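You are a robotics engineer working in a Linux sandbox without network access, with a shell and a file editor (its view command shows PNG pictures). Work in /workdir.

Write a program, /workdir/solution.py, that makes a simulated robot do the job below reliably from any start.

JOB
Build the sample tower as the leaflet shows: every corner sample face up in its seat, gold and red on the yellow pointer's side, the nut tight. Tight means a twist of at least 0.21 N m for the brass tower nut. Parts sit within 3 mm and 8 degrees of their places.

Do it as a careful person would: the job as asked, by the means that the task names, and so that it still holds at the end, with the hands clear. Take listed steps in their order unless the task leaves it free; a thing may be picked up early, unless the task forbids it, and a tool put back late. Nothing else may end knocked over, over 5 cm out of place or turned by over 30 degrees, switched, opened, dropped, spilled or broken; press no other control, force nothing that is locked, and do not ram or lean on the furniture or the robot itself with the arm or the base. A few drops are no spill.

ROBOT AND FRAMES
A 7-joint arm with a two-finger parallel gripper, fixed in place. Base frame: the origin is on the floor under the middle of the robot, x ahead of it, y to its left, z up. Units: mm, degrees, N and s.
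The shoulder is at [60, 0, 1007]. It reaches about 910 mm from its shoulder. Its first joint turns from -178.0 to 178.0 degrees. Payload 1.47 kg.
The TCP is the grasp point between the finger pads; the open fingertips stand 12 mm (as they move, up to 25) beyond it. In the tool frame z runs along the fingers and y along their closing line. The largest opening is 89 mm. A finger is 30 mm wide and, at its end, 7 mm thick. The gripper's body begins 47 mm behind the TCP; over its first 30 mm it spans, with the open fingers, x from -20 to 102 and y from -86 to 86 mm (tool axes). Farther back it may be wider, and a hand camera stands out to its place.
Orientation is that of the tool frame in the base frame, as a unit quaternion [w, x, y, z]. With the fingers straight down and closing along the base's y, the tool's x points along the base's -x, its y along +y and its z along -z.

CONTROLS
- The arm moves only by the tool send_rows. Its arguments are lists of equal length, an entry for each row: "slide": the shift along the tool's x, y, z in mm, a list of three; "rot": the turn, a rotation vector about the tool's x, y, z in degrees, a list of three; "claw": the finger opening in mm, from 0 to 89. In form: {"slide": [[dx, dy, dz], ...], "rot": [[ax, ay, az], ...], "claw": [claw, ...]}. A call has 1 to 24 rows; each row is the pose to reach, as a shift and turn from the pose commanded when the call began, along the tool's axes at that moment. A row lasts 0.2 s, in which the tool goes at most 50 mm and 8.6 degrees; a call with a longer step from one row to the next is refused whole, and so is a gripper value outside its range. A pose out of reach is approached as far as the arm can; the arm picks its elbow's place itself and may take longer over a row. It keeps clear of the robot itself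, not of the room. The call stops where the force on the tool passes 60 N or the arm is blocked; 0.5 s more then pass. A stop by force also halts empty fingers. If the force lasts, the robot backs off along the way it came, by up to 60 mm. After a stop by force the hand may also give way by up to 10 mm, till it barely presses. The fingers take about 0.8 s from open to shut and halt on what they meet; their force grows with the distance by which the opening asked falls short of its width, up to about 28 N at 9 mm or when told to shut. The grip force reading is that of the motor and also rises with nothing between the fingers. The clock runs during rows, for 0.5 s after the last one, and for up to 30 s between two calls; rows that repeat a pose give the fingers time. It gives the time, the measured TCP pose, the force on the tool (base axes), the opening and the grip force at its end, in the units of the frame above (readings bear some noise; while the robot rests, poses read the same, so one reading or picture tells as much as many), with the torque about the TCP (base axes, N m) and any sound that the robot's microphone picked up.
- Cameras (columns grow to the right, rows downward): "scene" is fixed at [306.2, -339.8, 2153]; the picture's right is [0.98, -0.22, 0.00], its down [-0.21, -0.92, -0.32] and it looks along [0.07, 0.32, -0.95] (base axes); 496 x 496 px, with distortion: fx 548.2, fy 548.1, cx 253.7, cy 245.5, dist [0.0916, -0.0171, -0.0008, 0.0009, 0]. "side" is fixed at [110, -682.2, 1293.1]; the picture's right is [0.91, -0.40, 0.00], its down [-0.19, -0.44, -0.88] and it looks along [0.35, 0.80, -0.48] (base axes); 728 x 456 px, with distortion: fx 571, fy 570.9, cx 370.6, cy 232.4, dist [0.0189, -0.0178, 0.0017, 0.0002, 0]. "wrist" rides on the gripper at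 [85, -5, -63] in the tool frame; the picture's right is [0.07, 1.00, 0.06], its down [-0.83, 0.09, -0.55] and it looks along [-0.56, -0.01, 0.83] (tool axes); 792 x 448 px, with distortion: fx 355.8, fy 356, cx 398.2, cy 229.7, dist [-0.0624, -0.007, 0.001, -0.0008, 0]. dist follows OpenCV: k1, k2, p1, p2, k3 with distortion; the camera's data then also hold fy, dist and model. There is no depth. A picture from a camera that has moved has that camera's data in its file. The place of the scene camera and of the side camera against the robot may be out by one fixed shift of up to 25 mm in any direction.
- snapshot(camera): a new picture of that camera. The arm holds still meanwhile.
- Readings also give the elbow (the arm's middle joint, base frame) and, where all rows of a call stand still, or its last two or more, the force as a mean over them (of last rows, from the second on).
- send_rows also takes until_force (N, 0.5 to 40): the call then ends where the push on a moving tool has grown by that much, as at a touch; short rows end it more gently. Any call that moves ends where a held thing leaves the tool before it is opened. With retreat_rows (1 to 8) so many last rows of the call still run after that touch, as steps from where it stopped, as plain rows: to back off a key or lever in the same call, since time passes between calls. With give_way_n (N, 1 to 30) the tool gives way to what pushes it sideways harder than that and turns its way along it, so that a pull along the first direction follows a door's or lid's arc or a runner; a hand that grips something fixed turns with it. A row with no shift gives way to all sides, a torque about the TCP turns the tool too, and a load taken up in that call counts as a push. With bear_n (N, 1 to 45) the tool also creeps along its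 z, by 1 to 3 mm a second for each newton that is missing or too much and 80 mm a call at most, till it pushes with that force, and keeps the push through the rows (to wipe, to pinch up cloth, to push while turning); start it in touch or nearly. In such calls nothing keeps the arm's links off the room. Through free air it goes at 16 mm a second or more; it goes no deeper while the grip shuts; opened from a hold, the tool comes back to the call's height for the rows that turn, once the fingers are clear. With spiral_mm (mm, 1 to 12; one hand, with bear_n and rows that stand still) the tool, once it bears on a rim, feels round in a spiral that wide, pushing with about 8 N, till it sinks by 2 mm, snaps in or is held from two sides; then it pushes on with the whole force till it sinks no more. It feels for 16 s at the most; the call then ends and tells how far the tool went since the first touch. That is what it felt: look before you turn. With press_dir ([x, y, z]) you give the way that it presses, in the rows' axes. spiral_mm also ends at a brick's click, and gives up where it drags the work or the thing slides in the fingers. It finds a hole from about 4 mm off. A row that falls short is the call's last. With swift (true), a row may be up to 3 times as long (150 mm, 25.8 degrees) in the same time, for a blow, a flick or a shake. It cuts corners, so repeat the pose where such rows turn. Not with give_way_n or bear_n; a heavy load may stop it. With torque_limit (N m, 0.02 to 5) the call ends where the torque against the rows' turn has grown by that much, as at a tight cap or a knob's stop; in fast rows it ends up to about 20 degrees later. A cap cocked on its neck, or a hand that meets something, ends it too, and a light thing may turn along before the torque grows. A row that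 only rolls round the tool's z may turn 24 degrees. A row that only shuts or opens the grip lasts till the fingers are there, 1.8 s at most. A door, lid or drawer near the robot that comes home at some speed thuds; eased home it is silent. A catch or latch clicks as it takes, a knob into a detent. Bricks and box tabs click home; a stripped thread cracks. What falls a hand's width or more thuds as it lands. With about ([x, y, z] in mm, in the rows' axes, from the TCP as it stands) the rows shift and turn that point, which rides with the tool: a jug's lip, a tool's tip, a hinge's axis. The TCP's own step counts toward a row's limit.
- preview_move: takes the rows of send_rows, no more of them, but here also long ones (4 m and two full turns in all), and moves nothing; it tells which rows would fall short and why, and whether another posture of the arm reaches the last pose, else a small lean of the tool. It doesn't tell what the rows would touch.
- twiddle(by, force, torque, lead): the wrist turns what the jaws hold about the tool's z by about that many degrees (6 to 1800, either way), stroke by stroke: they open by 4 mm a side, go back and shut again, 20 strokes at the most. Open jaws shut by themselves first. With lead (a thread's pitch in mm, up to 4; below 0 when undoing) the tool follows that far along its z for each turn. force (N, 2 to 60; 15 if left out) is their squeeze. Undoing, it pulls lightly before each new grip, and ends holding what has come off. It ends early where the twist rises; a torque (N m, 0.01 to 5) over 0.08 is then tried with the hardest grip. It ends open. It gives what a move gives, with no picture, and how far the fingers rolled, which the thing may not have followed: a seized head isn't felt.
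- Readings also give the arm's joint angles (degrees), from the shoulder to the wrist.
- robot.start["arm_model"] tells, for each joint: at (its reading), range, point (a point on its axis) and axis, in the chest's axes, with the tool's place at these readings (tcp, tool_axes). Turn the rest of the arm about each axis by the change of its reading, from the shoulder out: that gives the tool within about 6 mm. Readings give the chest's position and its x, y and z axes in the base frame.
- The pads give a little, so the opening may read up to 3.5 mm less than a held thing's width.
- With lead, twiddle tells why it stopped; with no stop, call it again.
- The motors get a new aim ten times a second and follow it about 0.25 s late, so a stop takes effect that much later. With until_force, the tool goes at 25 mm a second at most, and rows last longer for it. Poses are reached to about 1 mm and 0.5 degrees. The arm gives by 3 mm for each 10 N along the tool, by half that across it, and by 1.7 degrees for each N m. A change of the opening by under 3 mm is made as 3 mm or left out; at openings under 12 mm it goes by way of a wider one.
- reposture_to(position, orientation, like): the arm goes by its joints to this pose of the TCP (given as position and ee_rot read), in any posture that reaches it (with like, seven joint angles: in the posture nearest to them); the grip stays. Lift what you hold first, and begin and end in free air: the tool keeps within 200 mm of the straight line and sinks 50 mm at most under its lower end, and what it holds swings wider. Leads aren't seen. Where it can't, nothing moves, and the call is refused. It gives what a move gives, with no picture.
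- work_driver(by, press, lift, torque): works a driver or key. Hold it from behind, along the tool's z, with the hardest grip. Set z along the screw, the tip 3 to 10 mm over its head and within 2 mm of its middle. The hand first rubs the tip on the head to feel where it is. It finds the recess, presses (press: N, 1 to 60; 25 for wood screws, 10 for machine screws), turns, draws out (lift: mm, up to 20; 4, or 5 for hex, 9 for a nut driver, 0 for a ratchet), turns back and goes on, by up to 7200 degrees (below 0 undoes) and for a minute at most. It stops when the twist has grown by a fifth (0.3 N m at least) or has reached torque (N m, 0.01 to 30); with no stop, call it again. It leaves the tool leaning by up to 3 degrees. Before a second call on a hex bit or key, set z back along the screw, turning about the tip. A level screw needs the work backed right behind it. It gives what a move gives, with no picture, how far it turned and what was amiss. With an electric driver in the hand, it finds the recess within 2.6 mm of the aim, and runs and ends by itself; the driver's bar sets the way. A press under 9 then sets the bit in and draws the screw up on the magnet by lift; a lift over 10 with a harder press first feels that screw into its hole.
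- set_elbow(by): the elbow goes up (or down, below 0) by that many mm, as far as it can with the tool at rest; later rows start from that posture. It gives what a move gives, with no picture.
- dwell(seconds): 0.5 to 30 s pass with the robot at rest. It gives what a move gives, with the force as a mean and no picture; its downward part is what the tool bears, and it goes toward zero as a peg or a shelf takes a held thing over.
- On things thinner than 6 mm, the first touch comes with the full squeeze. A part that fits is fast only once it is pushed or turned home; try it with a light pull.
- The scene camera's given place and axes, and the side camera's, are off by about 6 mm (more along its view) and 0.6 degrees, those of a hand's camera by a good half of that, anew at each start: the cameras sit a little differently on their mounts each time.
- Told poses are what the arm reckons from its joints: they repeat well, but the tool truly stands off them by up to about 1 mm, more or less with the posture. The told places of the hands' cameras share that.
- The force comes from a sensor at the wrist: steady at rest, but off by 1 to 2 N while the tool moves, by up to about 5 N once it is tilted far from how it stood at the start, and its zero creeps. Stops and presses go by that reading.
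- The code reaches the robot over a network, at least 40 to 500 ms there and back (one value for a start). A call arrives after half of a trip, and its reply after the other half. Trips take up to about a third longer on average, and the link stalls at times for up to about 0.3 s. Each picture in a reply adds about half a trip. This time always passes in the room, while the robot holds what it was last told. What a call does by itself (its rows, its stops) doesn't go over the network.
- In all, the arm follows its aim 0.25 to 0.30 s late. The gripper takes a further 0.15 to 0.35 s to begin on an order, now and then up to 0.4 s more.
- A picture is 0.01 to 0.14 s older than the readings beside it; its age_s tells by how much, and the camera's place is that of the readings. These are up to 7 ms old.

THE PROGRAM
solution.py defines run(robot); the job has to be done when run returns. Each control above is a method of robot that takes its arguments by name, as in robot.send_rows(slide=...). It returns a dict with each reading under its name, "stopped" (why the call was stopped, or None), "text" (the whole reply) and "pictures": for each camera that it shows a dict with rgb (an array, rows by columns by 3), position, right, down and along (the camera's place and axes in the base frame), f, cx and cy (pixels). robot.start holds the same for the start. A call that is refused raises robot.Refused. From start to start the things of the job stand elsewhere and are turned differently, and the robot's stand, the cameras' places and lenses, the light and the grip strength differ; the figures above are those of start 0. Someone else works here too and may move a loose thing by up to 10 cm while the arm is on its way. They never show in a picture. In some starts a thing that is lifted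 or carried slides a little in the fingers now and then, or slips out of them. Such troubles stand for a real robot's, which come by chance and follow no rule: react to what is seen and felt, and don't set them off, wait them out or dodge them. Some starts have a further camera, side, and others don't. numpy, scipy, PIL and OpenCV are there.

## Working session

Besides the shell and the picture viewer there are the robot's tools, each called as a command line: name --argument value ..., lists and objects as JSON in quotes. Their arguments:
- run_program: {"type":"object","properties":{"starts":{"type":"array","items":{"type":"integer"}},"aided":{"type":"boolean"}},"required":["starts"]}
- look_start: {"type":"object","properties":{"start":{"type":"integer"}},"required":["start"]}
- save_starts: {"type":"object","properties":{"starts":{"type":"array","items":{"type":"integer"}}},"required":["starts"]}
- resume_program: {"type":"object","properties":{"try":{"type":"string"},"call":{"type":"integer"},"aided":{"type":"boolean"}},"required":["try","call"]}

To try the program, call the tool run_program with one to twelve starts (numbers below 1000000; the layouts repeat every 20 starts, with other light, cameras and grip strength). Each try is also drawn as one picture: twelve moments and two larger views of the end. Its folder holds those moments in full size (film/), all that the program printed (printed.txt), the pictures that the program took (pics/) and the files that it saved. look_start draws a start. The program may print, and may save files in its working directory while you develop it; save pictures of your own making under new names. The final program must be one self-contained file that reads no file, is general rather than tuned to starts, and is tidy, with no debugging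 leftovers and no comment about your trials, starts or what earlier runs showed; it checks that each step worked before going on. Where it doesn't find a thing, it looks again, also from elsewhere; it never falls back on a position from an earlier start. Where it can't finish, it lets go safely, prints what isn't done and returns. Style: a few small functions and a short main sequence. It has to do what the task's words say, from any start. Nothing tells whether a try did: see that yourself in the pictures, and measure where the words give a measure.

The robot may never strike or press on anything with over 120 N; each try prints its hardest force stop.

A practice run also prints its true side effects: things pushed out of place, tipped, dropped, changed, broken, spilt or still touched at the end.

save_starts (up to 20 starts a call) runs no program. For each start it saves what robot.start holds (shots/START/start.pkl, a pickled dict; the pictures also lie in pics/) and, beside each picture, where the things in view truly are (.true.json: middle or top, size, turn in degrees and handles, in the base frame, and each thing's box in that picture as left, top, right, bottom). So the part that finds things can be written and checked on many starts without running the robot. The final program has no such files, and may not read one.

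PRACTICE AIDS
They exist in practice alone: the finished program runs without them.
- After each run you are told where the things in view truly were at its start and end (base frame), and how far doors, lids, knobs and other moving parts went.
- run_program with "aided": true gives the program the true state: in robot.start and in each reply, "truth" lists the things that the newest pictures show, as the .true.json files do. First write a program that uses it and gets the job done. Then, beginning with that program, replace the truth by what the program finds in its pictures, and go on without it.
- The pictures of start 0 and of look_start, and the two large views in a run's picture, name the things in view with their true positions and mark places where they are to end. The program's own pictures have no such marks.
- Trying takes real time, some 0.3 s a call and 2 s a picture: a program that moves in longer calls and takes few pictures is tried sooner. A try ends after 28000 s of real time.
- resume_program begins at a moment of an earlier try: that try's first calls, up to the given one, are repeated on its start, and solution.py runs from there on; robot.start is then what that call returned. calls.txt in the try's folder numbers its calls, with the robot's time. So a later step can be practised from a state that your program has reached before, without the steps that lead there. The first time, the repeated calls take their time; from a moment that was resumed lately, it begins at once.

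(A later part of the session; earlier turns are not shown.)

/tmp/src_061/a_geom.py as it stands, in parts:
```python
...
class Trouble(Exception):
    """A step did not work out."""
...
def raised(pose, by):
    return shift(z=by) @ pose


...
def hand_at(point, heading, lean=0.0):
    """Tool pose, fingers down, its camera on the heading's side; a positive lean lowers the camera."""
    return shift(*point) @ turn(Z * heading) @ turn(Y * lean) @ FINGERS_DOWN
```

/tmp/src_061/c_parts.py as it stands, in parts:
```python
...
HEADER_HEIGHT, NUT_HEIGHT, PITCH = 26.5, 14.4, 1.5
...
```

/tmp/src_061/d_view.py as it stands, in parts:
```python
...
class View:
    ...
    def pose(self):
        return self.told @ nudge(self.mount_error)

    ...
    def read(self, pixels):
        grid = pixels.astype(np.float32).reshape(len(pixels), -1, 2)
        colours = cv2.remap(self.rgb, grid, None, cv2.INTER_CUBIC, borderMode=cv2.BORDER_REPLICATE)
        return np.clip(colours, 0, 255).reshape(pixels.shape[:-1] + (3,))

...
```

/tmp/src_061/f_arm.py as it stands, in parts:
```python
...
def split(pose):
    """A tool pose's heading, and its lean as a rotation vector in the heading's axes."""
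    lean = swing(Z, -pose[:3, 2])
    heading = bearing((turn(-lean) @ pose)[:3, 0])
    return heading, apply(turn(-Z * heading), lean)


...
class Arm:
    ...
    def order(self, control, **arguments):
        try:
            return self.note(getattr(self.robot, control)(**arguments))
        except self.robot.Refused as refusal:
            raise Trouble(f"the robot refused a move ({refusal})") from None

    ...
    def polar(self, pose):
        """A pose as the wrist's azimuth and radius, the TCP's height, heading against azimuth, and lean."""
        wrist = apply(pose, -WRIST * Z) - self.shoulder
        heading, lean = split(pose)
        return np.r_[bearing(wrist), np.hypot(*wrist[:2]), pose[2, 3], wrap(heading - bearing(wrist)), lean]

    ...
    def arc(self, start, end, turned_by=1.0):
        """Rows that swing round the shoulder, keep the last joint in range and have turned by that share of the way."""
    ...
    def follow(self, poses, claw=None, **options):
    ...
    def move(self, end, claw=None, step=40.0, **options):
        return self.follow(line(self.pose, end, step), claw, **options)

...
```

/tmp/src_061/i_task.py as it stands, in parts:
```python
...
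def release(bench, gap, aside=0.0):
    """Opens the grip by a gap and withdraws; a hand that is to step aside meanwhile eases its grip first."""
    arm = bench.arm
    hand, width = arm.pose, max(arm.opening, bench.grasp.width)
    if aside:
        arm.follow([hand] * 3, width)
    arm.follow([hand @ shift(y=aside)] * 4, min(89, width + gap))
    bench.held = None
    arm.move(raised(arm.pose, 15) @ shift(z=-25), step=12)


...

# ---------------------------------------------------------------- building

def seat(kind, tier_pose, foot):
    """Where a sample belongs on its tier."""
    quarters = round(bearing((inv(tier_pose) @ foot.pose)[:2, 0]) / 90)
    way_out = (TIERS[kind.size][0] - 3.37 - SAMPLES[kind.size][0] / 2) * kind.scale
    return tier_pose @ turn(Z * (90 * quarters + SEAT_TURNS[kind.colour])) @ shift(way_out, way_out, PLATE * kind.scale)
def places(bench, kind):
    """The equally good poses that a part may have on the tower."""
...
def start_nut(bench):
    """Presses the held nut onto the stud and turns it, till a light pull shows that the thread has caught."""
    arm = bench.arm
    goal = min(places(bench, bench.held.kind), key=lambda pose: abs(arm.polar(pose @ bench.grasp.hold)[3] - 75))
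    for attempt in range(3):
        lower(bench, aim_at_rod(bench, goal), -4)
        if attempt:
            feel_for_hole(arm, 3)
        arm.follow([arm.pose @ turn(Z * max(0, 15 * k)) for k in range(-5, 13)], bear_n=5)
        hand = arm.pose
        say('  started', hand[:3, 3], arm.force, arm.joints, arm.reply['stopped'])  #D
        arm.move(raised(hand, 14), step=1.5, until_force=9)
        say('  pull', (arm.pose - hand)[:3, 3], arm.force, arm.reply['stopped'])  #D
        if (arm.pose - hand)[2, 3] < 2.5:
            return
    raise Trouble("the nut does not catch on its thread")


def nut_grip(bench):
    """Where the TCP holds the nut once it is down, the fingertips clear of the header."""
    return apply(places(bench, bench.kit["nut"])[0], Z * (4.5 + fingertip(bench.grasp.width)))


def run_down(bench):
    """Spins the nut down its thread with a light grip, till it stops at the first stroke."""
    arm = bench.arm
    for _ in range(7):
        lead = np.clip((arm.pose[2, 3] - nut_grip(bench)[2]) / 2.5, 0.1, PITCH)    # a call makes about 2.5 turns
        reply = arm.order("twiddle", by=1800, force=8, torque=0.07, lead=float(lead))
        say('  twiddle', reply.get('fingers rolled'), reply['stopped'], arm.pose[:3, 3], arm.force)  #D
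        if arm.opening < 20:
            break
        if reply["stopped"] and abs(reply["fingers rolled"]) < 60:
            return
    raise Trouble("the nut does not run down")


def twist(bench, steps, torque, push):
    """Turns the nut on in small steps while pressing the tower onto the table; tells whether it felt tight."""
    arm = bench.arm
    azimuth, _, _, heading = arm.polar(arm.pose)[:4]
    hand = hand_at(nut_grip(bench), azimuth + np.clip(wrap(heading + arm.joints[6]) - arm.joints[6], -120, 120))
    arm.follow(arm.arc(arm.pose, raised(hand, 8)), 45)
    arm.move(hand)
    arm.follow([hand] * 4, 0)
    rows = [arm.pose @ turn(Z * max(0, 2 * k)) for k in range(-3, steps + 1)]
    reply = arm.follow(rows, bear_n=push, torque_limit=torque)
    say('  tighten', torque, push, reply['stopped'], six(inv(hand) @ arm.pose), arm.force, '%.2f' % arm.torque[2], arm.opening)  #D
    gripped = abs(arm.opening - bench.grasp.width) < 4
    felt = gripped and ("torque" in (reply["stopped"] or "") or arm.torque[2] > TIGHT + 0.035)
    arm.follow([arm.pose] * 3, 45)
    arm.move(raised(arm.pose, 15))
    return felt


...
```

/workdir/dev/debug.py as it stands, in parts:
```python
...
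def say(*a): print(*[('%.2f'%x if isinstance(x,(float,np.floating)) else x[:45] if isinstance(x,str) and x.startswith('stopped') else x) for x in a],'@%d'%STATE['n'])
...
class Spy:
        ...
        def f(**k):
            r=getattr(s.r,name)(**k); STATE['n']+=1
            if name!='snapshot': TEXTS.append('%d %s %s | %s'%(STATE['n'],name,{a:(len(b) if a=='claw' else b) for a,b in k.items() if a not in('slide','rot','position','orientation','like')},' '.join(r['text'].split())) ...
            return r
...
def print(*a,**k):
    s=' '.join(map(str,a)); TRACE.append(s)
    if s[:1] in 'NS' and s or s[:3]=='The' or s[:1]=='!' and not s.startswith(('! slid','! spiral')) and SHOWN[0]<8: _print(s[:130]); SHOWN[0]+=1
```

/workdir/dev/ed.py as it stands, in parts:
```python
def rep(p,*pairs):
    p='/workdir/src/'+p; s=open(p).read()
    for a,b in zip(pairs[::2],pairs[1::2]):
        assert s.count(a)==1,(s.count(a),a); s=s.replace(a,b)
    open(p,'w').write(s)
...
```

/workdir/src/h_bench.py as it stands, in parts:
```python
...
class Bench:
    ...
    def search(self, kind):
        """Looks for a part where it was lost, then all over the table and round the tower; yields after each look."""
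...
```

```bash
cd /workdir && for d in runs/061_start* runs/059_start*; do echo $d; grep -E "  (started|twiddle|tighten)" $d/trace.txt | cut -c1-150 | sed 's/the twist at the wrist rose to the torque asked for/STOP/' | head -9; done | head -230
```

```text
runs/061_start1301
  started [430.5 165.8 962.2] [-1.3 -1.3  4.5] [ -7.2 -13.5  29.5 130.1   7.1  61.9  94.6] None @584
  twiddle 640.00 None [430.6 165.1 958.8] [ 0.  -0.8  0.3] @586
  twiddle 540.00 None [430.9 165.5 955.1] [ 0.1 -1.1  0.3] @587
  twiddle 495.00 None [430.5 165.2 952.9] [ 0.3 -1.   0.6] @588
  twiddle 2.00 STOP [430.5 165.3 953. ] [ 0.1 -1.2  0.6] @589
  tighten 0.30 8.10 None [-0.7 -0.6 -0.4 -0.1  0.1 12. ] [-3.1 -3.   8.2] 0.02 31.60 @595
  tighten 0.30 8.67 None [-0.7 -0.1  0.1  0.2 -0.  12.3] [-4.4 -2.8  7.6] 0.01 31.30 @602
  tighten 0.30 8.80 None [ 0.2 -0.1  0.1  0.1  0.1 11.8] [-3.2 -2.2  8.5] 0.00 31.30 @609
  tighten 0.30 8.89 None [ 0.1 -0.3 -0.3  0.1 -0.4 12. ] [-4.6 -2.6 10.1] 0.02 31.60 @616
runs/061_start1303
  started [509.4  72.8 958.5] [-3.8 -0.8  4.2] [  3.1  -2.1   6.1 120.8   0.2  61.3 105. ] None @582
  twiddle 950.00 None [509.5  73.5 955.4] [-0.1  0.2 -0.4] @584
  twiddle 900.00 None [509.5  73.1 952.7] [-0.1  0.2 -0.3] @585
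  twiddle 455.00 STOP [509.9  73.4 950.6] [-0.3  0.4 -0.2] @586
  twiddle 1.00 STOP [509.9  73.4 950.6] [-0.1  0.2 -0.2] @587
  tighten 0.30 5.00 None [ 1.3  0.1  0.1 -0.2  0.3 19.5] [-2.7  0.2  5.6] 0.17 29.30 @593
  tighten 0.30 5.34 stopped in row 10: the torque grew by the amo [ 0.7 -0.6  0.4 -0.3  0.3  9.2] [0.5 1.3 0.1] -0.17 29.50 @600
  tighten 0.33 5.39 stopped in row 7: the torque grew by the amou [ 0.5 -0.5 -0.8  0.3  0.   3.6] [1.5 1.4 0.2] -0.16 29.50 @607
runs/061_start1304
  started [576.2 202.7 958.5] [-0.2  1.5  4.5] [26.5 16.5 -5.8 97.5  1.7 65.9 96.7] None @596
  twiddle 960.00 None [576.4 202.4 956.7] [ 0.3  0.  -0.1] @598
  twiddle 900.00 None [576.4 202.2 952.6] [0.4 0.  0.2] @599
  twiddle 258.00 STOP [576.3 202.2 951.7] [ 0.   0.2 -0.2] @600
  twiddle 0.00 STOP [576.2 202.2 951.8] [0.2 0.2 0.1] @601
  tighten 0.30 4.76 stopped in row 14: the torque grew by the amo [ 0.8  0.2  0.  -0.  -0.1 17.3] [1.1 1.  0.4] -0.21 29.10 @607
  tighten 0.33 5.15 stopped in row 7: the torque grew by the amou [ 0.9 -0.3  0.7 -0.1  0.1  3.1] [-0.8  0.6  0.5] -0.29 29.10 @614
runs/061_start1305
  started [593.6 294.8 958.5] [-1.7 -2.   5.1] [ 48.2  30.3 -26.2  80.4  13.5  72.3  99.3] None @584
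  twiddle 960.00 None [592.9 295.8 955.7] [ 0.3  0.5 -0.5] @586
  twiddle 900.00 None [594.3 296.1 951.7] [ 0.6 -0.2 -0.5] @587
  twiddle 582.00 STOP [593.3 295.9 949.4] [ 0.8  0.  -0.2] @588
  twiddle 0.00 STOP [593.3 296.  949.4] [ 0.4  0.4 -0.5] @589
  tighten 0.30 5.02 stopped in row 10: the torque grew by the amo [-0.2 -0.7  0.   0.1  0.3  8.3] [-0.4  1.  -0.3] -0.25 29.60 @595
  tighten 0.33 5.14 stopped in row 7: the torque grew by the amou [ 0.6 -0.2 -0.6 -0.2 -0.2  3.3] [0.6 0.3 0. ] -0.21 29.60 @602
runs/061_start1307
  started [399.4 195.2 955.2] [-1.6 -1.7  3.9] [-14.3 -19.   40.9 133.5  14.1  61.8  92.8] None @569
  twiddle 970.00 None [398.4 194.5 952.1] [-0.4 -0.4 -0.3] @571
  twiddle 900.00 None [398.1 194.3 949. ] [ 0.1 -0.4 -0.4] @572
  twiddle 532.00 STOP [398.6 195.  948. ] [ 0.  -0.6 -0.1] @573
  twiddle 0.00 STOP [398.6 195.  948.1] [-0.4 -0.3  0.2] @574
  tighten 0.30 4.56 stopped in row 13: the torque grew by the amo [-0.2 -0.3  0.5 -0.1  0.1 16.1] [-0.2  0.7 -0.3] -0.14 29.00 @580
  tighten 0.33 5.01 stopped in row 7: the torque grew by the amou [ 0.6 -0.3  0.2  0.1 -0.1  4.1] [-0.3  0.8 -0.3] -0.17 29.00 @587
runs/061_start1308
  started [511.1 179.2 959.5] [1.6 1.6 2.6] [ 17.    3.2   4.6 114.6   0.1  61.9 109. ] None @639
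  twiddle 940.00 None [511.1 178.5 957.4] [ 0.2 -1.   0.9] @641
  twiddle 900.00 None [511.2 178.9 954.9] [ 0.2 -0.6  0.6] @642
  twiddle 308.00 STOP [511.  179.1 953.4] [ 0.5 -0.6  0.9] @643
  twiddle 0.00 STOP [511.  179.2 953.4] [ 0.5 -0.5  0.7] @644
  tighten 0.30 5.80 None [-1.  -0.2 -0.1  0.3  0.1 19.2] [ 0.8 -1.   5.5] 0.22 30.70 @650
  tighten 0.30 6.03 stopped in row 9: the torque grew by the amou [-0.6 -0.4  0.2  0.1 -0.1  8. ] [-0.8 -0.4  1.2] -0.17 30.70 @657
  tighten 0.33 6.07 stopped in row 10: the torque grew by the amo [-1.2 -0.6 -0.   0.4 -0.1 10.1] [ 0.5 -0.6  1.3] -0.02 31.40 @664
runs/061_start1309
  started [481.9 244.2 962.6] [-2.4 -2.3  3.8] [ 36.8   3.8  -6.9 113.3   0.5  63.  112.1] None @800
  twiddle 940.00 None [482.2 244.9 959.8] [0.2 0.1 0.7] @802
  twiddle 900.00 None [481.1 244.9 956.5] [ 0.  -0.1  1. ] @803
  twiddle 276.00 STOP [481.9 244.7 956.1] [ 0.  -0.2  1. ] @804
  twiddle 0.00 STOP [482.  244.7 956.2] [ 0.  -0.2  0.9] @805
  tighten 0.30 5.26 None [ 0.2  0.5 -0.7 -0.3 -0.1 19.4] [-1.7 -4.   5.6] 0.25 30.20 @811
  tighten 0.33 5.51 stopped in row 8: the torque grew by the amou [ 0.4  0.8 -0.1 -0.1  0.2  5.6] [-1.2 -0.9  1.6] -0.21 30.20 @818
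runs/061_start1310
  started [532.7  67.2 965.3] [ 0.6 -0.1  2.8] [ -7.8   1.5  15.9 115.6  -0.2  62.6 107.8] None @582
  twiddle 940.00 None [532.6  66.7 962. ] [ 0.1  0.4 -1.3] @584
  twiddle 644.00 STOP [532.3  66.  960.2] [ 0.2  0.5 -1.2] @585
  twiddle 0.00 STOP [532.3  66.  960.3] [ 0.1  0.5 -1.3] @586
  tighten 0.30 4.81 None [-0.8 -0.5  0.4 -0.1  0.4 19.5] [-4.2  0.6  4.8] 0.26 31.30 @592
  tighten 0.33 5.22 None [ 1.1 -0.5  0.9  0.1  0.4 11.6] [-1.8 -1.1  5.3] 0.24 31.30 @599
  tighten 0.33 5.46 stopped in row 10: the torque grew by the amo [ 1.2 -0.2  0.1  0.1  0.2  9.7] [ 0.3  0.6 -1. ] -0.18 30.80 @606
runs/061_start1312
  started [544.2  21.7 964.1] [-3.8 -1.4  4. ] [ 20.5   3.5 -18.5 113.5   1.7  63.5 105.6] None @617
  twiddle 950.00 None [544.2  22.4 961. ] [0.4 0.  0. ] @619
  twiddle 890.00 None [543.9  22.3 957.1] [0.3 0.  0.3] @620
  twiddle 464.00 STOP [544.5  22.  955.4] [0.5 0.  0.3] @621
  twiddle 0.00 STOP [544.5  22.  955.4] [0.5 0.1 0.2] @622
  tighten 0.30 4.54 stopped in row 14: the torque grew by the amo [ 0.   0.2  1.3 -0.2  0.2 17.6] [ 0.5 -0.7  0.7] -0.13 31.20 @628
  tighten 0.33 4.61 stopped in row 7: the torque grew by the amou [-0.1  0.4  0.7  0.1 -0.   2.1] [1.1 0.  0.2] -0.16 31.60 @635
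runs/061_start1315
  started [590.9 267.6 961.7] [-0.6  0.9  4.1] [ 25.   24.7   2.2  85.   -0.8  70.3 104.3] None @549
  twiddle 960.00 None [591.2 266.5 958.1] [ 0.1  0.1 -0.1] @551
  twiddle 618.00 STOP [591.7 266.8 956.5] [ 0.3  0.3 -0.3] @552
  twiddle 1.00 STOP [591.7 266.8 956.6] [ 0.1 -0.1 -0.2] @553
  tighten 0.30 4.74 stopped in row 13: the torque grew by the amo [ 0.4 -0.4  0.2  0.3  0.4 16.6] [ 0.4  1.  -0.4] -0.12 30.40 @559
  tighten 0.33 5.20 stopped in row 7: the torque grew by the amou [ 0.4 -0.5  0.2  0.2  0.2  1.7] [-0.1  1.2  0.4] -0.20 30.40 @566
runs/061_start1317
  started [591.9  93.6 967.9] [-0.5 -1.   4.5] [ 11.7  13.5  -1.8  99.9   0.1  66.7 102.1] None @630
  twiddle 950.00 None [591.9  94.1 966. ] [ 0.2  0.1 -0.2] @632
  twiddle 910.00 None [591.5  94.  964.3] [ 0.1  0.  -0.4] @633
  twiddle 63.00 STOP [591.9  93.9 964.4] [ 0.  -0.2 -0.1] @634
  twiddle 0.00 STOP [591.9  93.9 964.4] [ 0.   0.2 -0.3] @635
  tighten 0.30 4.53 stopped in row 10: the torque grew by the amo [-0.2 -1.   0.5  0.2  0.3  9.6] [0.6 0.6 0.2] -0.15 31.20 @641
  tighten 0.33 4.66 stopped in row 7: the torque grew by the amou [ 0.5 -0.8  0.3 -0.1  0.3  2.4] [ 1.1 -0.1  0.3] -0.15 31.20 @648
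runs/061_start1319
  started [562.2 236.  948.6] [-2.3 -0.8  3.4] [ 38.7  17.8 -15.7  97.9   5.6  65.2 100.6] None @565
  twiddle 960.00 None [561.5 235.7 945.5] [ 0.1 -0.5 -0.4] @567
  twiddle 890.00 None [562.7 236.5 943.6] [ 0.1 -0.5 -0.2] @568
  twiddle 135.00 STOP [562.6 235.7 942.8] [ 0.  -0.2 -0.4] @569
  twiddle 1.00 STOP [562.6 235.6 942.9] [-0.2 -0.3 -0.2] @570
  tighten 0.30 4.82 stopped in row 12: the torque grew by the amo [ 0.3 -0.4 -0.6  0.2  0.1 14.3] [ 0.5  0.2 -0.5] -0.18 30.40 @576
  tighten 0.33 5.06 stopped in row 7: the torque grew by the amou [-0.7 -0.2 -1.2  0.4 -0.3  4. ] [0.  1.2 0.4] -0.13 30.40 @583
runs/059_start1200
  started [452.6 202.3 958.2] [-2.   0.1  4.7] [ 33.2  -4.6  -6.  123.6  -0.1  61.1 110.8] None @541
  twiddle 940.00 None [452.  199.6 955.9] [ 1.  -0.5  0.3] @543
  twiddle 747.00 STOP [452.4 199.5 955.5] [ 1.  -0.5  0.2] @544
  twiddle 1.00 STOP [452.4 199.5 955.6] [ 0.7 -0.6  0.2] @545
  tighten 0.30 4.57 None [ 0.5  0.3  0.4  0.   0.5 19.4] [-0.4  0.6  5. ] 0.27 30.10 @551
  tighten 0.33 5.20 None [ 0.8 -0.1  1.4  0.4  0.3 11.8] [-0.2  0.3  4.8] 0.16 30.10 @558
  tighten 0.33 6.61 None [ 0.6 -0.1  0.8  0.1  0.4 11.4] [ 1.  -0.8  4.8] 0.27 30.10 @565
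runs/059_start1201
  started [431.4 165.7 962. ] [0.7 2.  2.6] [  9.5 -12.3  13.5 130.7   3.7  60.8  97.4] None @1027
  twiddle 960.00 None [429.6 164.5 960.1] [ 0.5  0.4 -0.3] @1029
  twiddle 850.00 STOP [429.5 164.7 957.9] [ 0.2  0.6 -0.5] @1030
  twiddle 0.00 STOP [429.5 164.7 957.9] [ 0.3  0.6 -0.4] @1031
  tighten 0.30 4.71 stopped in row 14: the torque grew by the amo [-0.4 -0.6  0.3  0.1  0.2 18.6] [ 0.3  0.4 -0.2] -0.15 31.20 @1037
  tighten 0.33 4.73 stopped in row 7: the torque grew by the amou [-0.6 -0.5  0.5  0.5  0.1  2.1] [ 0.5  0.2 -0.3] -0.16 31.20 @1044
runs/059_start1202
  started [544.7 236.1 973.2] [-0.1 -1.1  3.7] [ 26.   13.1  -0.1  99.5   0.   67.4 110.9] None @574
  twiddle 940.00 None [544.1 236.  970.1] [-0.3 -0.5  1.2] @576
  twiddle 900.00 None [544.3 236.  967.3] [-0.3 -0.5  1.2] @577
  twiddle 233.00 STOP [544.3 235.9 967.1] [ 0.  -0.6  1. ] @578
  twiddle 1.00 STOP [544.3 235.9 967.1] [ 0.  -0.5  1. ] @579
  tighten 0.30 5.32 None [ 0.6  0.6 -0.4  0.1  0.3 20. ] [-1.9 -1.9  6.3] 0.12 31.60 @585
  tighten 0.30 5.33 stopped in row 8: the torque grew by the amou [ 0.5  0.3 -0.4  0.1  0.5  6.2] [ 0.3 -0.3  1.7] -0.25 31.60 @592
  tighten 0.33 5.39 stopped in row 7: the torque grew by the amou [-0.1  0.2 -0.4  0.  -0.1  1.7] [-0.1 -0.3  1.9] -0.22 31.60 @599
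runs/059_start1206
  started [541.4  58.8 951.8] [-3.5 -3.7  3.9] [ 29.4   4.2 -23.  114.9   2.   61.3 108.4] None @591
  twiddle 940.00 None [540.9  59.4 948.7] [-0.2 -0.4 -0.4] @593
  twiddle 849.00 STOP [541.1  59.9 945.9] [-0.2 -0.5 -0.4] @594
  twiddle 0.00 STOP [541.1  59.9 945.9] [-0.2 -0.6 -0.5] @595
  tighten 0.30 4.63 stopped in row 10: the torque grew by the amo [ 0.2  0.2  0.4  0.  -0.   9.6] [ 0.8  0.1 -0.4] -0.04 30.40 @601
  tighten 0.33 4.66 stopped in row 8: the torque grew by the amou [ 0.5  0.1 -0.4 -0.1  0.1  4.5] [-0.5 -0.4 -0.4] -0.20 30.40 @608
runs/059_start1207
  started [398.8 195.9 955.5] [-1.1  3.   2.1] [ 29.2 -14.4   0.7 134.    0.3  60.1 105. ] None @613
  twiddle 950.00 None [398.8 195.3 951.4] [ 0.3  1.  -0.3] @615
  twiddle 910.00 None [398.9 195.4 948.5] [ 0.3  1.1 -0.3] @616
  twiddle 543.00 STOP [398.7 195.3 946.6] [ 0.5  1.2 -0.5] @617
  twiddle 1.00 STOP [398.8 195.3 946.6] [ 0.1  0.7 -0.8] @618
  tighten 0.30 4.97 None [ 0.1 -0.7  0.8  0.1  0.5 19.6] [-1.3  3.1  3.6] 0.24 29.10 @624
  tighten 0.30 5.37 stopped in row 7: the torque grew by the amou [ 0.5 -0.7  0.3 -0.1  0.3  3.1] [ 0.8  1.  -0.3] -0.13 29.10 @631
  tighten 0.33 5.64 stopped in row 7: the torque grew by the amou [ 0.4 -0.4 -0.2 -0.2  0.3  2.4] [ 0.1  1.2 -0.5] -0.20 29.10 @638
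runs/059_start1209
runs/059_start1211
  started [610.9 199.4 940.2] [-0.5 -1.9  3.5] [ 16.5  23.7   4.   90.2  -1.5  66.2 109.2] None @550
  twiddle 950.00 None [610.9 199.9 939. ] [-0.2  0.   0.3] @552
  twiddle 771.00 STOP [611.1 199.6 937.7] [0.  0.2 0.1] @553
  twiddle 0.00 STOP [611.1 199.6 937.7] [-0.1  0.2  0.4] @554
  tighten 0.30 4.71 None [ 0.9  0.4  0.9  0.2  0.7 19.6] [ 1.2 -0.3  3.4] 0.17 29.20 @560
  tighten 0.30 5.05 None [ 1.1  0.4  0.1  0.   0.  19.9] [-0.1  0.1  4.1] 0.13 29.20 @567
  tighten 0.30 5.18 stopped in row 8: the torque grew by the amou [0.4 0.3 0.6 0.  0.5 5.9] [ 0.4 -0.5  0.6] -0.05 29.20 @574
  tighten 0.33 5.34 None [ 0.9  0.4  0.9  0.1  0.2 12.2] [ 0.3 -0.8  3.9] 0.17 29.50 @581
  tighten 0.33 5.51 None [ 1.2  0.5  0.6  0.2 -0.2 12. ] [ 0.1 -1.2  4. ] 0.07 29.20 @588
runs/059_start1213
  started [477.6 249.6 949.8] [-0.4 -0.2  3.3] [ 50.4   4.4 -20.  114.9   1.5  61.  106.1] None @563
  twiddle 950.00 None [477.  249.1 947.2] [ 0.8  0.6 -0.8] @565
  twiddle 900.00 None [476.9 249.8 944.9] [ 0.8  0.3 -0.7] @566
  twiddle 27.00 STOP [476.8 249.9 944.9] [ 0.9  0.4 -0.8] @567
  tighten 0.30 5.16 None [ 1.1  0.3 -0.2 -0.3  0.  19.3] [-1.7 -0.3  4.2] 0.30 31.30 @573
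  tighten 0.33 5.20 stopped in row 7: the torque grew by the amou [-0.1  0.   0.6 -0.2  0.2  3. ] [ 1.8  0.6 -0.8] -0.34 30.80 @580
runs/059_start1214
  started [495.9  42.3 943.6] [-1.4  4.3  3.8] [ -5.4  -4.7  10.7 126.1   1.1  58.4 100.4] None @566
  twiddle 950.00 None [495.7  40.7 941. ] [0.1 0.  0.1] @568
  twiddle 866.00 STOP [495.6  40.6 937.3] [-0.2  0.   0.1] @569
  twiddle 1.00 STOP [495.6  40.6 937.4] [-0.1  0.   0.1] @570
  tighten 0.30 4.74 None [-0.1  0.1  0.4  0.   0.3 19.3] [-3.3 -0.1  5.6] 0.22 30.00 @576
  tighten 0.30 4.98 stopped in row 8: the torque grew by the amou [-0.1 -0.1 -0.5 -0.   0.2  5.1] [-0.7 -0.1 -0.2] -0.09 30.00 @583
  tighten 0.33 5.28 None [-0.6 -0.   0.3  0.2 -0.1 10.9] [-1.7 -0.6  3.6] 0.25 30.00 @590
runs/059_start1216
  started [467.9 349.2 952.4] [-2.9 -0.7  4. ] [ 33.2  13.6   8.1 102.6  -2.2  64.  100.3] None @575
  twiddle 960.00 None [469.5 349.4 949.7] [-0.3  0.  -0.7] @577
  twiddle 890.00 None [469.4 348.8 947.4] [-0.2 -0.2 -0.3] @578
  twiddle 463.00 STOP [469.6 348.9 946.9] [-0.4 -0.2 -0.6] @579
  twiddle 1.00 STOP [469.5 348.9 947. ] [-0.4 -0.4 -0.5] @580
  tighten 0.30 5.17 None [ 0.2 -1.3  0.6 -0.3  0.4 19.3] [-2.2 -2.4  5.4] 0.23 29.60 @586
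  tighten 0.30 6.40 stopped in row 11: the torque grew by the amo [ 0.5 -1.4 -0.   0.5  0.1 11.6] [-1.1 -1.1 -0.1] -0.18 29.20 @593
  tighten 0.33 7.42 stopped in row 9: the torque grew by the amou [-0.4 -1.8 -0.2  0.5  0.1  6.7] [-1.4 -1.1  0.2] -0.15 29.20 @600
runs/059_start1218
  started [434.2 166.2 958. ] [-0.1 -4.7  3. ] [ 24.1 -10.7  -0.1 129.9  -0.2  60.9 101.2] None @575
  twiddle 950.00 None [433.6 167.3 955.7] [-0.4 -0.2 -0.7] @577
  twiddle 910.00 None [432.8 167.6 953.6] [-0.7 -0.4 -0.2] @578
  twiddle 309.00 STOP [433.  167.4 952.3] [-0.4 -0.3 -0.7] @579
  twiddle 0.00 STOP [433.  167.3 952.4] [-0.2 -0.2 -0.2] @580
  tighten 0.30 5.48 None [ 0.7  0.1  0.9 -0.   0.3 20.1] [-5.3 -3.7  6.7] 0.12 30.00 @586
  tighten 0.30 5.68 stopped in row 9: the torque grew by the amou [ 0.2 -0.1 -0.8  0.2 -0.1  7.1] [-1.  -0.1 -0.3] -0.08 30.00 @593
  tighten 0.33 5.75 stopped in row 8: the torque grew by the amou [-0.9 -0.3 -0.3  0.2  0.1  6.3] [0.1 0.1 0.4] -0.15 30.40 @600
runs/059_start1219
  started [561.7 236.3 949.5] [1.2 1.  3.7] [ 29.9  17.   -5.2  98.3   1.5  64.7 109.1] None @721
  twiddle 950.00 None [561.  235.5 946.3] [ 0.4  0.5 -0.5] @723
  twiddle 900.00 None [561.  235.8 944. ] [ 0.2  0.4 -0.4] @724
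  twiddle 134.00 STOP [561.  235.6 943.5] [ 0.3  0.3 -0.5] @725
  twiddle 1.00 STOP [561.  235.6 943.6] [ 0.4  0.1 -0.5] @726
  tighten 0.30 5.05 None [-0.1  0.1  0.5 -0.2  0.1 19.3] [-4.8 -2.7  4.9] 0.24 30.70 @732
  tighten 0.30 5.89 stopped in row 14: the torque grew by the amo [-0.8 -0.5  1.3  0.3 -0.3 17.3] [ 0.2 -0.3  0.1] -0.11 30.40 @739
  tighten 0.33 6.07 stopped in row 10: the torque grew by the amo [-0.3  0.2  0.5  0.3 -0.   9. ] [ 0.3 -0.5 -0.2] -0.17 30.40 @746
```

```bash
cd /workdir && python3 - <<'E'
import re,glob
for d in sorted(glob.glob('runs/061_start*')+glob.glob('runs/059_start*')+glob.glob('runs/055_start*')):
    L=open(d+'/texts.txt').read().split('\n')
    out=[];last=None
    for i,l in enumerate(L):
        if ' twiddle ' in l[:14]:
            t=float(re.search(r't: ([\d.]+)',l).group(1)); tp=float(re.search(r't: ([\d.]+)',L[i-1]).group(1))
            z=eval(re.search(r'position: (\[.*?\])',l).group(1))[2]; zp=eval(re.search(r'position: (\[.*?\])',L[i-1]).group(1))[2]
            j=eval(re.search(r'joint angles: (\[.*?\])',l).group(1))
            lead=float(re.search(r"'lead': ([\d.]+)",l).group(1))
            fr=float(re.search(r'fingers rolled: ([-\d.]+)',l).group(1)); st=re.search(r'strokes: (\d+)',l).group(1)
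            out.append('%ds %d/%s dz%.1f(%.1f) j3=%d'%(t-tp,fr,st,zp-z,lead*fr/360,j[2])); last=i; zl=z
    if last:
        for l in L[last:last+8]:
            if 'torque_limit' in l:
                zg=eval(re.search(r'position: (\[.*?\])',l).group(1))[2]; break
        print(d[5:], 'below grip %.1f'%(zg-zl), ' | '.join(out))
E
```

```text
055_start1102 below grip -2.6 63s 950/6 dz3.2(4.0) j3=-9 | 65s 900/6 dz2.3(3.8) j3=-4 | 35s 196/4 dz0.3(0.4) j3=16 | 12s 1/2 dz-0.2(0.0) j3=16
055_start1103 below grip 1.4 62s 940/6 dz3.1(3.9) j3=6 | 62s 900/6 dz3.3(3.4) j3=6 | 46s 438/5 dz1.3(0.1) j3=4 | 12s 1/2 dz0.0(0.0) j3=4
055_start1104 below grip -0.8 64s 950/6 dz1.8(4.0) j3=-9 | 63s 900/6 dz3.3(3.8) j3=-9 | 37s 259/4 dz1.1(0.4) j3=5 | 11s 0/2 dz0.0(0.0) j3=5
055_start1105 below grip -3.8 62s 950/6 dz2.4(4.0) j3=-12 | 65s 900/6 dz2.1(3.8) j3=-13 | 59s 591/6 dz0.7(2.5) j3=15 | 12s 0/2 dz-0.1(0.0) j3=15
055_start1108 below grip -1.0 61s 960/6 dz3.1(4.0) j3=-14 | 61s 890/6 dz2.7(3.7) j3=-11 | 37s 309/4 dz1.7(0.6) j3=-4 | 12s 0/2 dz0.0(0.0) j3=-4
055_start1110 below grip -0.2 65s 950/6 dz2.6(4.0) j3=0 | 60s 660/6 dz1.8(1.6) j3=2 | 12s 1/2 dz-0.1(0.0) j3=2
055_start1112 below grip -1.8 63s 940/6 dz2.5(3.9) j3=-6 | 63s 900/6 dz2.4(3.8) j3=-3 | 47s 462/5 dz1.4(1.5) j3=0 | 12s 0/2 dz-0.1(0.0) j3=0
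055_start1115 below grip -2.6 63s 960/6 dz1.4(4.0) j3=-12 | 59s 591/6 dz1.1(2.3) j3=8 | 12s 0/2 dz-0.1(0.0) j3=8
055_start1117 below grip -1.4 61s 950/6 dz2.6(4.0) j3=-6 | 63s 910/6 dz2.6(3.0) j3=-9 | 24s 84/3 dz-0.2(0.0) j3=-1 | 12s 0/2 dz-0.1(0.0) j3=-1
055_start1118 below grip -0.1 64s 950/6 dz3.0(4.0) j3=18 | 67s 910/6 dz2.8(3.8) j3=23 | 37s 283/4 dz1.1(0.4) j3=15 | 12s 1/2 dz0.0(0.0) j3=15
059_start1200 below grip -2.9 62s 940/6 dz2.5(3.9) j3=13 | 69s 747/7 dz0.4(2.2) j3=10 | 12s 1/2 dz-0.1(0.0) j3=10
059_start1201 below grip -2.1 64s 960/6 dz2.1(4.0) j3=24 | 72s 850/7 dz2.2(3.5) j3=17 | 12s 0/2 dz0.0(0.0) j3=17
059_start1202 below grip -0.4 61s 940/6 dz3.2(3.9) j3=-2 | 63s 900/6 dz2.8(3.8) j3=-1 | 34s 233/4 dz0.2(0.2) j3=15 | 12s 1/2 dz0.0(0.0) j3=15
059_start1206 below grip -1.2 62s 940/6 dz3.1(3.9) j3=-6 | 69s 849/7 dz2.8(3.3) j3=0 | 12s 0/2 dz0.0(0.0) j3=0
059_start1207 below grip -0.2 61s 950/6 dz4.2(4.0) j3=24 | 62s 910/6 dz2.9(3.8) j3=30 | 56s 543/6 dz1.9(0.6) j3=12 | 12s 1/2 dz0.0(0.0) j3=12
059_start1211 below grip -2.5 61s 950/6 dz1.3(4.0) j3=-11 | 66s 771/7 dz1.3(2.3) j3=11 | 12s 0/2 dz0.0(0.0) j3=11
059_start1213 below grip -1.1 62s 950/6 dz2.7(4.0) j3=2 | 62s 900/6 dz2.3(3.5) j3=9 | 24s 27/2 dz0.0(0.0) j3=16
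059_start1214 below grip 1.8 63s 950/6 dz2.7(4.0) j3=10 | 76s 866/7 dz3.7(1.1) j3=5 | 12s 1/2 dz-0.1(0.0) j3=5
059_start1216 below grip -1.4 64s 960/6 dz2.6(4.0) j3=3 | 62s 890/6 dz2.3(3.5) j3=4 | 48s 463/5 dz0.5(0.7) j3=14 | 12s 1/2 dz-0.1(0.0) j3=14
059_start1218 below grip -2.0 62s 950/6 dz2.7(4.0) j3=18 | 64s 910/6 dz2.1(3.8) j3=24 | 36s 309/4 dz1.3(0.9) j3=16 | 12s 0/2 dz-0.1(0.0) j3=16
059_start1219 below grip -0.8 64s 950/6 dz3.2(4.0) j3=-8 | 66s 900/6 dz2.3(2.9) j3=-7 | 26s 134/3 dz0.5(0.1) j3=1 | 12s 1/2 dz-0.1(0.0) j3=0
061_start1301 below grip 4.2 66s 640/5 dz3.4(2.7) j3=64 | 64s 540/4 dz3.7(1.2) j3=64 | 74s 495/5 dz2.2(0.1) j3=35 | 12s 2/2 dz-0.1(0.0) j3=36
061_start1303 below grip 0.6 62s 950/6 dz3.1(4.0) j3=7 | 67s 900/6 dz2.7(3.8) j3=6 | 49s 455/5 dz2.1(0.6) j3=5 | 13s 1/2 dz0.0(0.0) j3=5
061_start1304 below grip 1.4 60s 960/6 dz1.8(4.0) j3=-8 | 62s 900/6 dz4.1(3.6) j3=-8 | 33s 258/4 dz0.9(0.1) j3=7 | 11s 0/2 dz-0.1(0.0) j3=7
061_start1305 below grip 1.4 61s 960/6 dz2.8(4.0) j3=-19 | 64s 900/6 dz4.0(3.8) j3=-15 | 57s 582/6 dz2.3(0.4) j3=14 | 12s 0/2 dz0.0(0.0) j3=14
061_start1307 below grip -1.5 61s 970/6 dz3.1(4.0) j3=36 | 61s 900/6 dz3.1(3.8) j3=33 | 55s 532/6 dz1.0(1.0) j3=12 | 11s 0/2 dz-0.1(0.0) j3=12
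061_start1308 below grip -2.3 61s 940/6 dz2.1(3.9) j3=6 | 62s 900/6 dz2.5(3.8) j3=6 | 38s 308/4 dz1.5(1.3) j3=8 | 12s 0/2 dz0.0(0.0) j3=8
061_start1309 below grip 1.0 60s 940/6 dz2.9(3.9) j3=5 | 64s 900/6 dz3.3(3.0) j3=8 | 37s 276/4 dz0.4(0.1) j3=13 | 12s 0/2 dz-0.1(0.0) j3=13
061_start1310 below grip -0.7 67s 940/6 dz3.4(3.9) j3=5 | 62s 644/6 dz1.8(1.4) j3=4 | 12s 0/2 dz-0.1(0.0) j3=4
061_start1312 below grip 1.3 64s 950/6 dz3.2(4.0) j3=-6 | 62s 890/6 dz3.9(2.8) j3=-2 | 47s 464/5 dz1.7(0.1) j3=0 | 12s 0/2 dz0.0(0.0) j3=0
061_start1315 below grip 0.5 62s 960/6 dz3.6(4.0) j3=-11 | 59s 618/6 dz1.6(0.4) j3=9 | 12s 1/2 dz-0.1(0.0) j3=9
061_start1317 below grip -3.5 61s 950/6 dz1.9(4.0) j3=-9 | 62s 910/6 dz1.7(3.8) j3=-10 | 23s 63/3 dz-0.1(0.2) j3=-1 | 12s 0/2 dz0.0(0.0) j3=-1
061_start1319 below grip 0.1 67s 960/6 dz3.2(4.0) j3=-11 | 65s 890/6 dz1.9(2.9) j3=-7 | 26s 135/3 dz0.8(0.2) j3=1 | 12s 1/2 dz-0.1(0.0) j3=0
```

```bash
cd /workdir && cat src/f_arm.py; grep -n "PITCH\|TIGHT\|ROD_SHOULDER\|def fingertip" -A1 src/[a-e]*.py | head -50
```

```text
# ---------------------------------------------------------------- the arm

WRIST = 247.0          # from the TCP back to the wrist
WRIST_OFFSET = 76.0    # from there across to the forearm's end
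REACH = 645.0          # from the shoulder to the forearm's end
ASTRAY = 14.0          # the most by which a long move may miss
GIVE = 0.25            # mm by which the hand gives for each newton


def split(pose):
    """A tool pose's heading, and its lean as a rotation vector in the heading's axes."""
    lean = swing(Z, -pose[:3, 2])
    heading = bearing((turn(-lean) @ pose)[:3, 0])
    return heading, apply(turn(-Z * heading), lean)


def between(a, b, share):
    pose = a @ turn(rotvec(inv(a) @ b) * share)
    pose[:3, 3] += (b - a)[:3, 3] * share
    return pose


def line(start, end, step=40.0):
    distance, angle = apart(start, end)
    count = int(max(distance / step, angle / 7.2)) + 1
    return [between(start, end, k / count) for k in range(1, count + 1)]


class Arm:
    """The robot, commanded by poses in the base frame."""

    def __init__(self, robot):
        self.robot = robot
        self.model = {key: np.array(value) for key, value in robot.start["arm_model"].items()}
        self.chest = np.array(robot.start["chest position"])
        self.shoulder = self.chest + self.model["point"][0]
        self.mount_error = np.zeros(6)
        self.claw = min(89.0, robot.start["gripper_width"])
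        self.note(robot.start)
        self.mount = inv(self.pose) @ self.look().told

    def note(self, reply):
        w, *v = reply["ee_rot"]
        angle = 2 * np.degrees(np.arctan2(np.linalg.norm(v), w))
        self.pose = shift(*reply["position"]) @ turn(unit(np.array(v)) * angle)
        self.joints, self.force, self.torque = (np.array(reply[key]) for key in ("joint angles", "ft_force", "torque"))
        self.opening, self.reply = reply["gripper_width"], reply
        return reply

    def order(self, control, **arguments):
        try:
            return self.note(getattr(self.robot, control)(**arguments))
        except self.robot.Refused as refusal:
            raise Trouble(f"the robot refused a move ({refusal})") from None

    def look(self):
        picture = self.robot.snapshot(camera="wrist")["pictures"]["wrist"]
        return View(picture, self.pose, self.opening, self.mount_error)

    def forward(self, joints):
        """The tool's pose, and the joints' axes and places, at these joint angles."""
        pose, axes, points = shift(*self.chest), [], []
        for axis, point, angle in zip(self.model["axis"], self.model["point"], joints - self.model["at"]):
            axes.append(pose[:3, :3] @ axis)
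            points.append(apply(pose, point))
            pose = pose @ shift(*point) @ turn(axis * angle) @ shift(*-point)
        pose = pose @ shift(*self.model["tcp"])
        pose[:3, :3] = pose[:3, :3] @ self.model["tool_axes"].T
        return pose, np.array(axes), np.array(points)

    def stretch(self, pose):
        x, y, z = apply(inv(pose), self.shoulder)
        return np.hypot(z + WRIST, np.hypot(x, y) - WRIST_OFFSET)

    def drawn_in(self, pose):
        """The pose, brought nearer at the same height if it is beyond easy reach."""
        inward = unit((self.shoulder - apply(pose, -WRIST * Z)) * (1, 1, 0))
        return shift(*inward * 1.2 * max(0, self.stretch(pose) - REACH + 10)) @ pose

    def solve(self, pose, joints, free):
        """Joint angles that reach the pose with the least change of the free joints, or None."""
        joints = np.array(joints, float)
        for _ in range(30):
            at, axes, points = self.forward(joints)
            miss = np.r_[(pose - at)[:3, 3] / 300, np.radians(rotvec(pose @ inv(at)))]
            if np.abs(miss).max() < 2e-3:
                return wrap(joints)
            rates = np.c_[np.cross(axes, at[:3, 3] - points) / 300, axes][free]
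            step = np.degrees(rates @ np.linalg.solve(rates.T @ rates + 1e-4 * np.eye(6), miss))
            joints[free] += step * min(1, 25 / np.abs(step).max())
        return None

    def posture(self, pose):
        """Joint angles that reach the pose with the elbow straight up, or None."""
        if not 170 < self.stretch(pose) < REACH:
            return None
        azimuth, _, _, heading = self.polar(pose)[:4]
        return self.solve(pose, [azimuth, 15, 0, 95, 0, 70, -heading], [0, 1, 3, 4, 5, 6])

    def forearm_room(self, joints, points):
        """How far the forearm's line passes from the highest of the points."""
        forearm = np.linspace(*self.forward(joints)[2][[3, 5]], 12)
        return np.linalg.norm(forearm - points[points[:, 2].argmax()], axis=1).min() if len(points) else np.inf

    def upright_for(self, poses, obstacles):
        """Through how many of the poses the arm can go before its elbow swings too far aside.

        It may swing less near the rod, and where it leans back toward the robot's post.
        """
        joints = self.joints
        for count, pose in enumerate(poses):
            joints, upright = self.solve(pose, joints, slice(7)), self.posture(pose)
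            if joints is None:
                return count
            leeway = min(self.forearm_room(joints, obstacles) - 85, 1.5 * (joints[1] + 55))
            if upright is not None and np.abs(joints - upright)[:3].max() > np.clip(leeway, 12, 40):
                return count
        return len(poses)

    def polar(self, pose):
        """A pose as the wrist's azimuth and radius, the TCP's height, heading against azimuth, and lean."""
        wrist = apply(pose, -WRIST * Z) - self.shoulder
        heading, lean = split(pose)
        return np.r_[bearing(wrist), np.hypot(*wrist[:2]), pose[2, 3], wrap(heading - bearing(wrist)), lean]

    def unpolar(self, polar):
        azimuth, radius, height, heading = polar[:4]
        pose = shift(*self.shoulder) @ turn(Z * azimuth) @ shift(radius) @ turn(Z * heading) @ turn(polar[4:])
        pose = pose @ FINGERS_DOWN @ shift(z=WRIST)
        pose[2, 3] = height
        return pose

    def arc(self, start, end, turned_by=1.0):
        """Rows that swing round the shoulder, keep the last joint in range and have turned by that share of the way."""
        def poses(shares):
            return [self.unpolar(a + (b - a) * np.r_[[s] * 3, [min(1, s / turned_by)] * 4]) for s in shares]

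        a, b = self.polar(start), self.polar(end)
        for polar, joints in ((a, self.joints), (b, self.posture(end))):
            if joints is not None:
                polar[3] = wrap(polar[3] + joints[6]) - joints[6]
        shares = np.linspace(0, 1, 21)
        rows = np.cumsum([0] + [max(np.divide(apart(*pair), (40, 7))) for pair in itertools.pairwise(poses(shares))])
        return poses(np.interp(np.linspace(0, rows[-1], int(rows[-1]) + 2)[1:], rows, shares))

    def follow(self, poses, claw=None, **options):
        self.claw = self.claw if claw is None else float(claw)
        while True:
            poses = line(self.pose, poses[0], 48) + poses[1:]
            rows = [inv(self.pose) @ pose for pose in poses[:24]]
            reply = self.order("send_rows", slide=[row[:3, 3].tolist() for row in rows],
                               rot=[rotvec(row).tolist() for row in rows], claw=[self.claw] * len(rows), **options)
            if reply["stopped"] or len(poses) <= 24 or max(apart(self.pose, poses[23])) > ASTRAY:
                return reply
            poses = poses[24:]

    def move(self, end, claw=None, step=40.0, **options):
        return self.follow(line(self.pose, end, step), claw, **options)

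    def straighten(self):
        """Brings the elbow back on top, in steps so small that the tool hardly stirs."""
        upright, position, orientation = self.posture(self.pose), self.reply["position"], self.reply["ee_rot"]
        if upright is not None and abs(upright - self.joints)[6] < 150:
            for joints in np.linspace(self.joints, upright, 2 + int(np.abs(upright - self.joints)[:3].max() / 21))[1:]:
                with contextlib.suppress(Trouble):    # a refused step is left out
                    self.order("reposture_to", position=position, orientation=orientation, like=joints.tolist())


src/c_parts.py:5:FOOT_RADIUS, FOOT_RIM, FOOT_TOP, ROD_SHOULDER, ROD_TOP = 66.5, 10.0, 16.7, 179.5, 189.8
src/c_parts.py:6:HEADER_HEIGHT, NUT_HEIGHT, PITCH = 26.5, 14.4, 1.5
src/c_parts.py:7:TIGHT = 0.21                           # N m
src/c_parts.py-8-SIZES = ("large", "medium", "small")
--
src/c_parts.py:38:            prism(square(4.75), FOOT_TOP, ROD_SHOULDER), prism(circle(3.4, 16), ROD_SHOULDER, ROD_TOP)]
src/c_parts.py-39-
--
src/d_view.py:3:def fingertip(opening):
src/d_view.py-4-    """How far the fingertips stand beyond the TCP."""
```

```bash
cd /workdir && cat dev/resume.py | cut -c1-200; grep -n "def hand_at" -A6 src/*.py; cat dev/build.sh; sed -n 560,567p runs/061_start1301/calls.txt | cut -c1-120
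```

```text
# usage: resume.py RUN view_idx n_parts [lostx losty] -> dev/extra.py (bench state before logged view idx)
exec(open('/workdir/dev/t14.py').read().split("\nif __name__")[0])
import base64,zlib
run,k,n=sys.argv[1],int(sys.argv[2]),int(sys.argv[3]); L,kit=load(run)
ki=max(i for i in range(k+1) if L[i][0]=='inspect'); b=bench_at(run,(ki,),0); b.tower=[[th for g,v,th in L[:k] if g=='tower'][-1][0]]; tower_at(b,run,k)
sv=[(v,th) for g,v,th in L if g=='survey']; tops=b.tops([v for v,_ in sv]); foot=max((t.foot_guess(kit['foot']) for t in tops),key=lambda g:g.score)
clutter=b.table.clutter(tops,sv[0][1]+[foot]); m=b.table.mats; b.table.learn_mats([sv[0][1]],foot); b.table.mats=m
need=[k.name for k in b.needed]; loose=[t for t in b.loose if t.kind.name in need and not(len(sys.argv)>4 and t.kind.name==need[0])]
S=dict(table=b.table.__dict__,err=sv[0][0].mount_error,scale=kit['foot'].scale,clutter=clutter,tower=[(t.kind.name,t.pose) for t in b.tower],loose=[(t.kind.name,t.pose) for t in loose],
       lost=[np.array([*map(float,sys.argv[4:6]),b.table.level])] if len(sys.argv)>4 else [])
print(len(b.tower),need[:2],len(loose))
open('dev/extra.py','w').write(f'''
import base64,zlib
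def _run(robot):
    S=pickle.loads(zlib.decompress(base64.b64decode({base64.b64encode(zlib.compress(pickle.dumps(S)))!r})))
    b=STATE['bench']=Bench(robot); b.table=Table.__new__(Table); b.table.__dict__.update(S['table']); b.arm.mount_error[:]=S['err']; b.scale=S['scale']; b.kit=make_kit(b.scale)
    b.clutter=S['clutter']; b.tower=[Thing(b.kit[n],P) for n,P in S['tower']]; b.loose=[Thing(b.kit[n],P,.8) for n,P in S['loose']]; b.lost_at=S['lost']+[t.middle for t,*_ in b.floors]*len(S['lost'])
    b.stand_back(); b.measure_tower()
    try:
        for _ in range({n}): add(b,b.needed[0])
    except Trouble as t: print('Stopped',t)
    b.stand_back(); print('The end',len(b.tower),b.tight)
''')
src/a_geom.py:84:def hand_at(point, heading, lean=0.0):
src/a_geom.py-85-    """Tool pose, fingers down, its camera on the heading's side; a positive lean lowers the camera."""
src/a_geom.py-86-    return shift(*point) @ turn(Z * heading) @ turn(Y * lean) @ FINGERS_DOWN
src/a_geom.py-87-
src/a_geom.py-88-
#!/bin/bash
# usage: build.sh [final | extra.py]
cd /workdir
if [ "$1" = final ]; then cat src/*.py | grep -v '#D$' > solution.py; else cat src/*.py dev/debug.py $1 > solution.py; fi
python3 -c "import ast;ast.parse(open('solution.py').read())"
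560 1084.9 s send_rows
561 1085.0 s snapshot
562 1086.5 s send_rows
563 1087.7 s reposture_to
564 1089.0 s send_rows
565 1089.1 s snapshot
566 1092.5 s send_rows
567 1093.7 s reposture_to
```

```bash
cd /workdir && python3 - <<'E'
import sys; sys.path.insert(0,'dev')
from ed import *
s=open('src/i_task.py').read()
a=s.index('def run_down(bench):'); b=s.index('def twist(')
s=s[:a]+'''def run_down(bench, spot):
    """Spins the nut down its thread from that spot with a light grip, till it stops at the first stroke."""
    arm, bottom, (x, y, height) = bench.arm, nut_grip(bench)[2], spot
    for _ in range(7):
        arm.follow([arm.pose] * 4, 45)
        arm.follow(arm.arc(arm.pose, hand_at((x, y, height), arm.polar(arm.pose)[0] + WOUND_BACK)))
        lead = np.clip((height - bottom) / 3, 0.1, PITCH)    # a call makes about three turns
        reply = arm.order("twiddle", by=1800, force=8, torque=0.07, lead=float(lead))
        say('  twiddle', reply.get('fingers rolled'), reply['stopped'], arm.pose[:3, 3], height, bottom, arm.force, arm.joints.round())  #D
        if arm.opening < 20:
            break
        if reply["stopped"] and abs(reply["fingers rolled"]) < 60:
            arm.move(raised(arm.pose, 15), 45)
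            return
        height -= lead * abs(reply["fingers rolled"]) / 360
    raise Trouble("the nut does not run down")


'''+s[b:]
open('src/i_task.py','w').write(s)
rep('i_task.py','''    run_down(bench)
    arm.move(raised(arm.pose, 15), 45)
    for _ in range(10):
        nut =''','''    for attempt in range(12):
        if attempt % 4 == 0 and not felt:
            run_down(bench, nut_grip(bench) if attempt else arm.pose[:3, 3])
        nut =''',
'''bench.grasp.hold)[3] - 75))''','''bench.grasp.hold)[3] - WOUND_BACK))''',
'''# ---------------------------------------------------------------- building

''','''# ---------------------------------------------------------------- building

WOUND_BACK = 75    # the hand's heading from which the wrist can easily make half a turn


''')
E
python3 dev/resume.py 061_start1301 198 1 && dev/build.sh dev/extra.py; grep -n "WOUND_BACK" src/i_task.py | awk '{print length($0)}'
```

```text
20 ['nut'] 1
92
124
103
```

```bash
cd /workdir && python3 - <<'E'
import sys; sys.path.insert(0,'dev')
from ed import *
rep('i_task.py','''    arm = bench.arm
    goal = min(places(bench, bench.held.kind), key=lambda pose: abs(arm.polar(pose @ bench.grasp.hold)[3] - WOUND_BACK))
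''','''    arm, hold = bench.arm, bench.grasp.hold
    goal = min(places(bench, bench.held.kind), key=lambda pose: abs(arm.polar(pose @ hold)[3] - WOUND_BACK))
''')
E
dev/build.sh dev/extra.py
```

```text
(no output)
```

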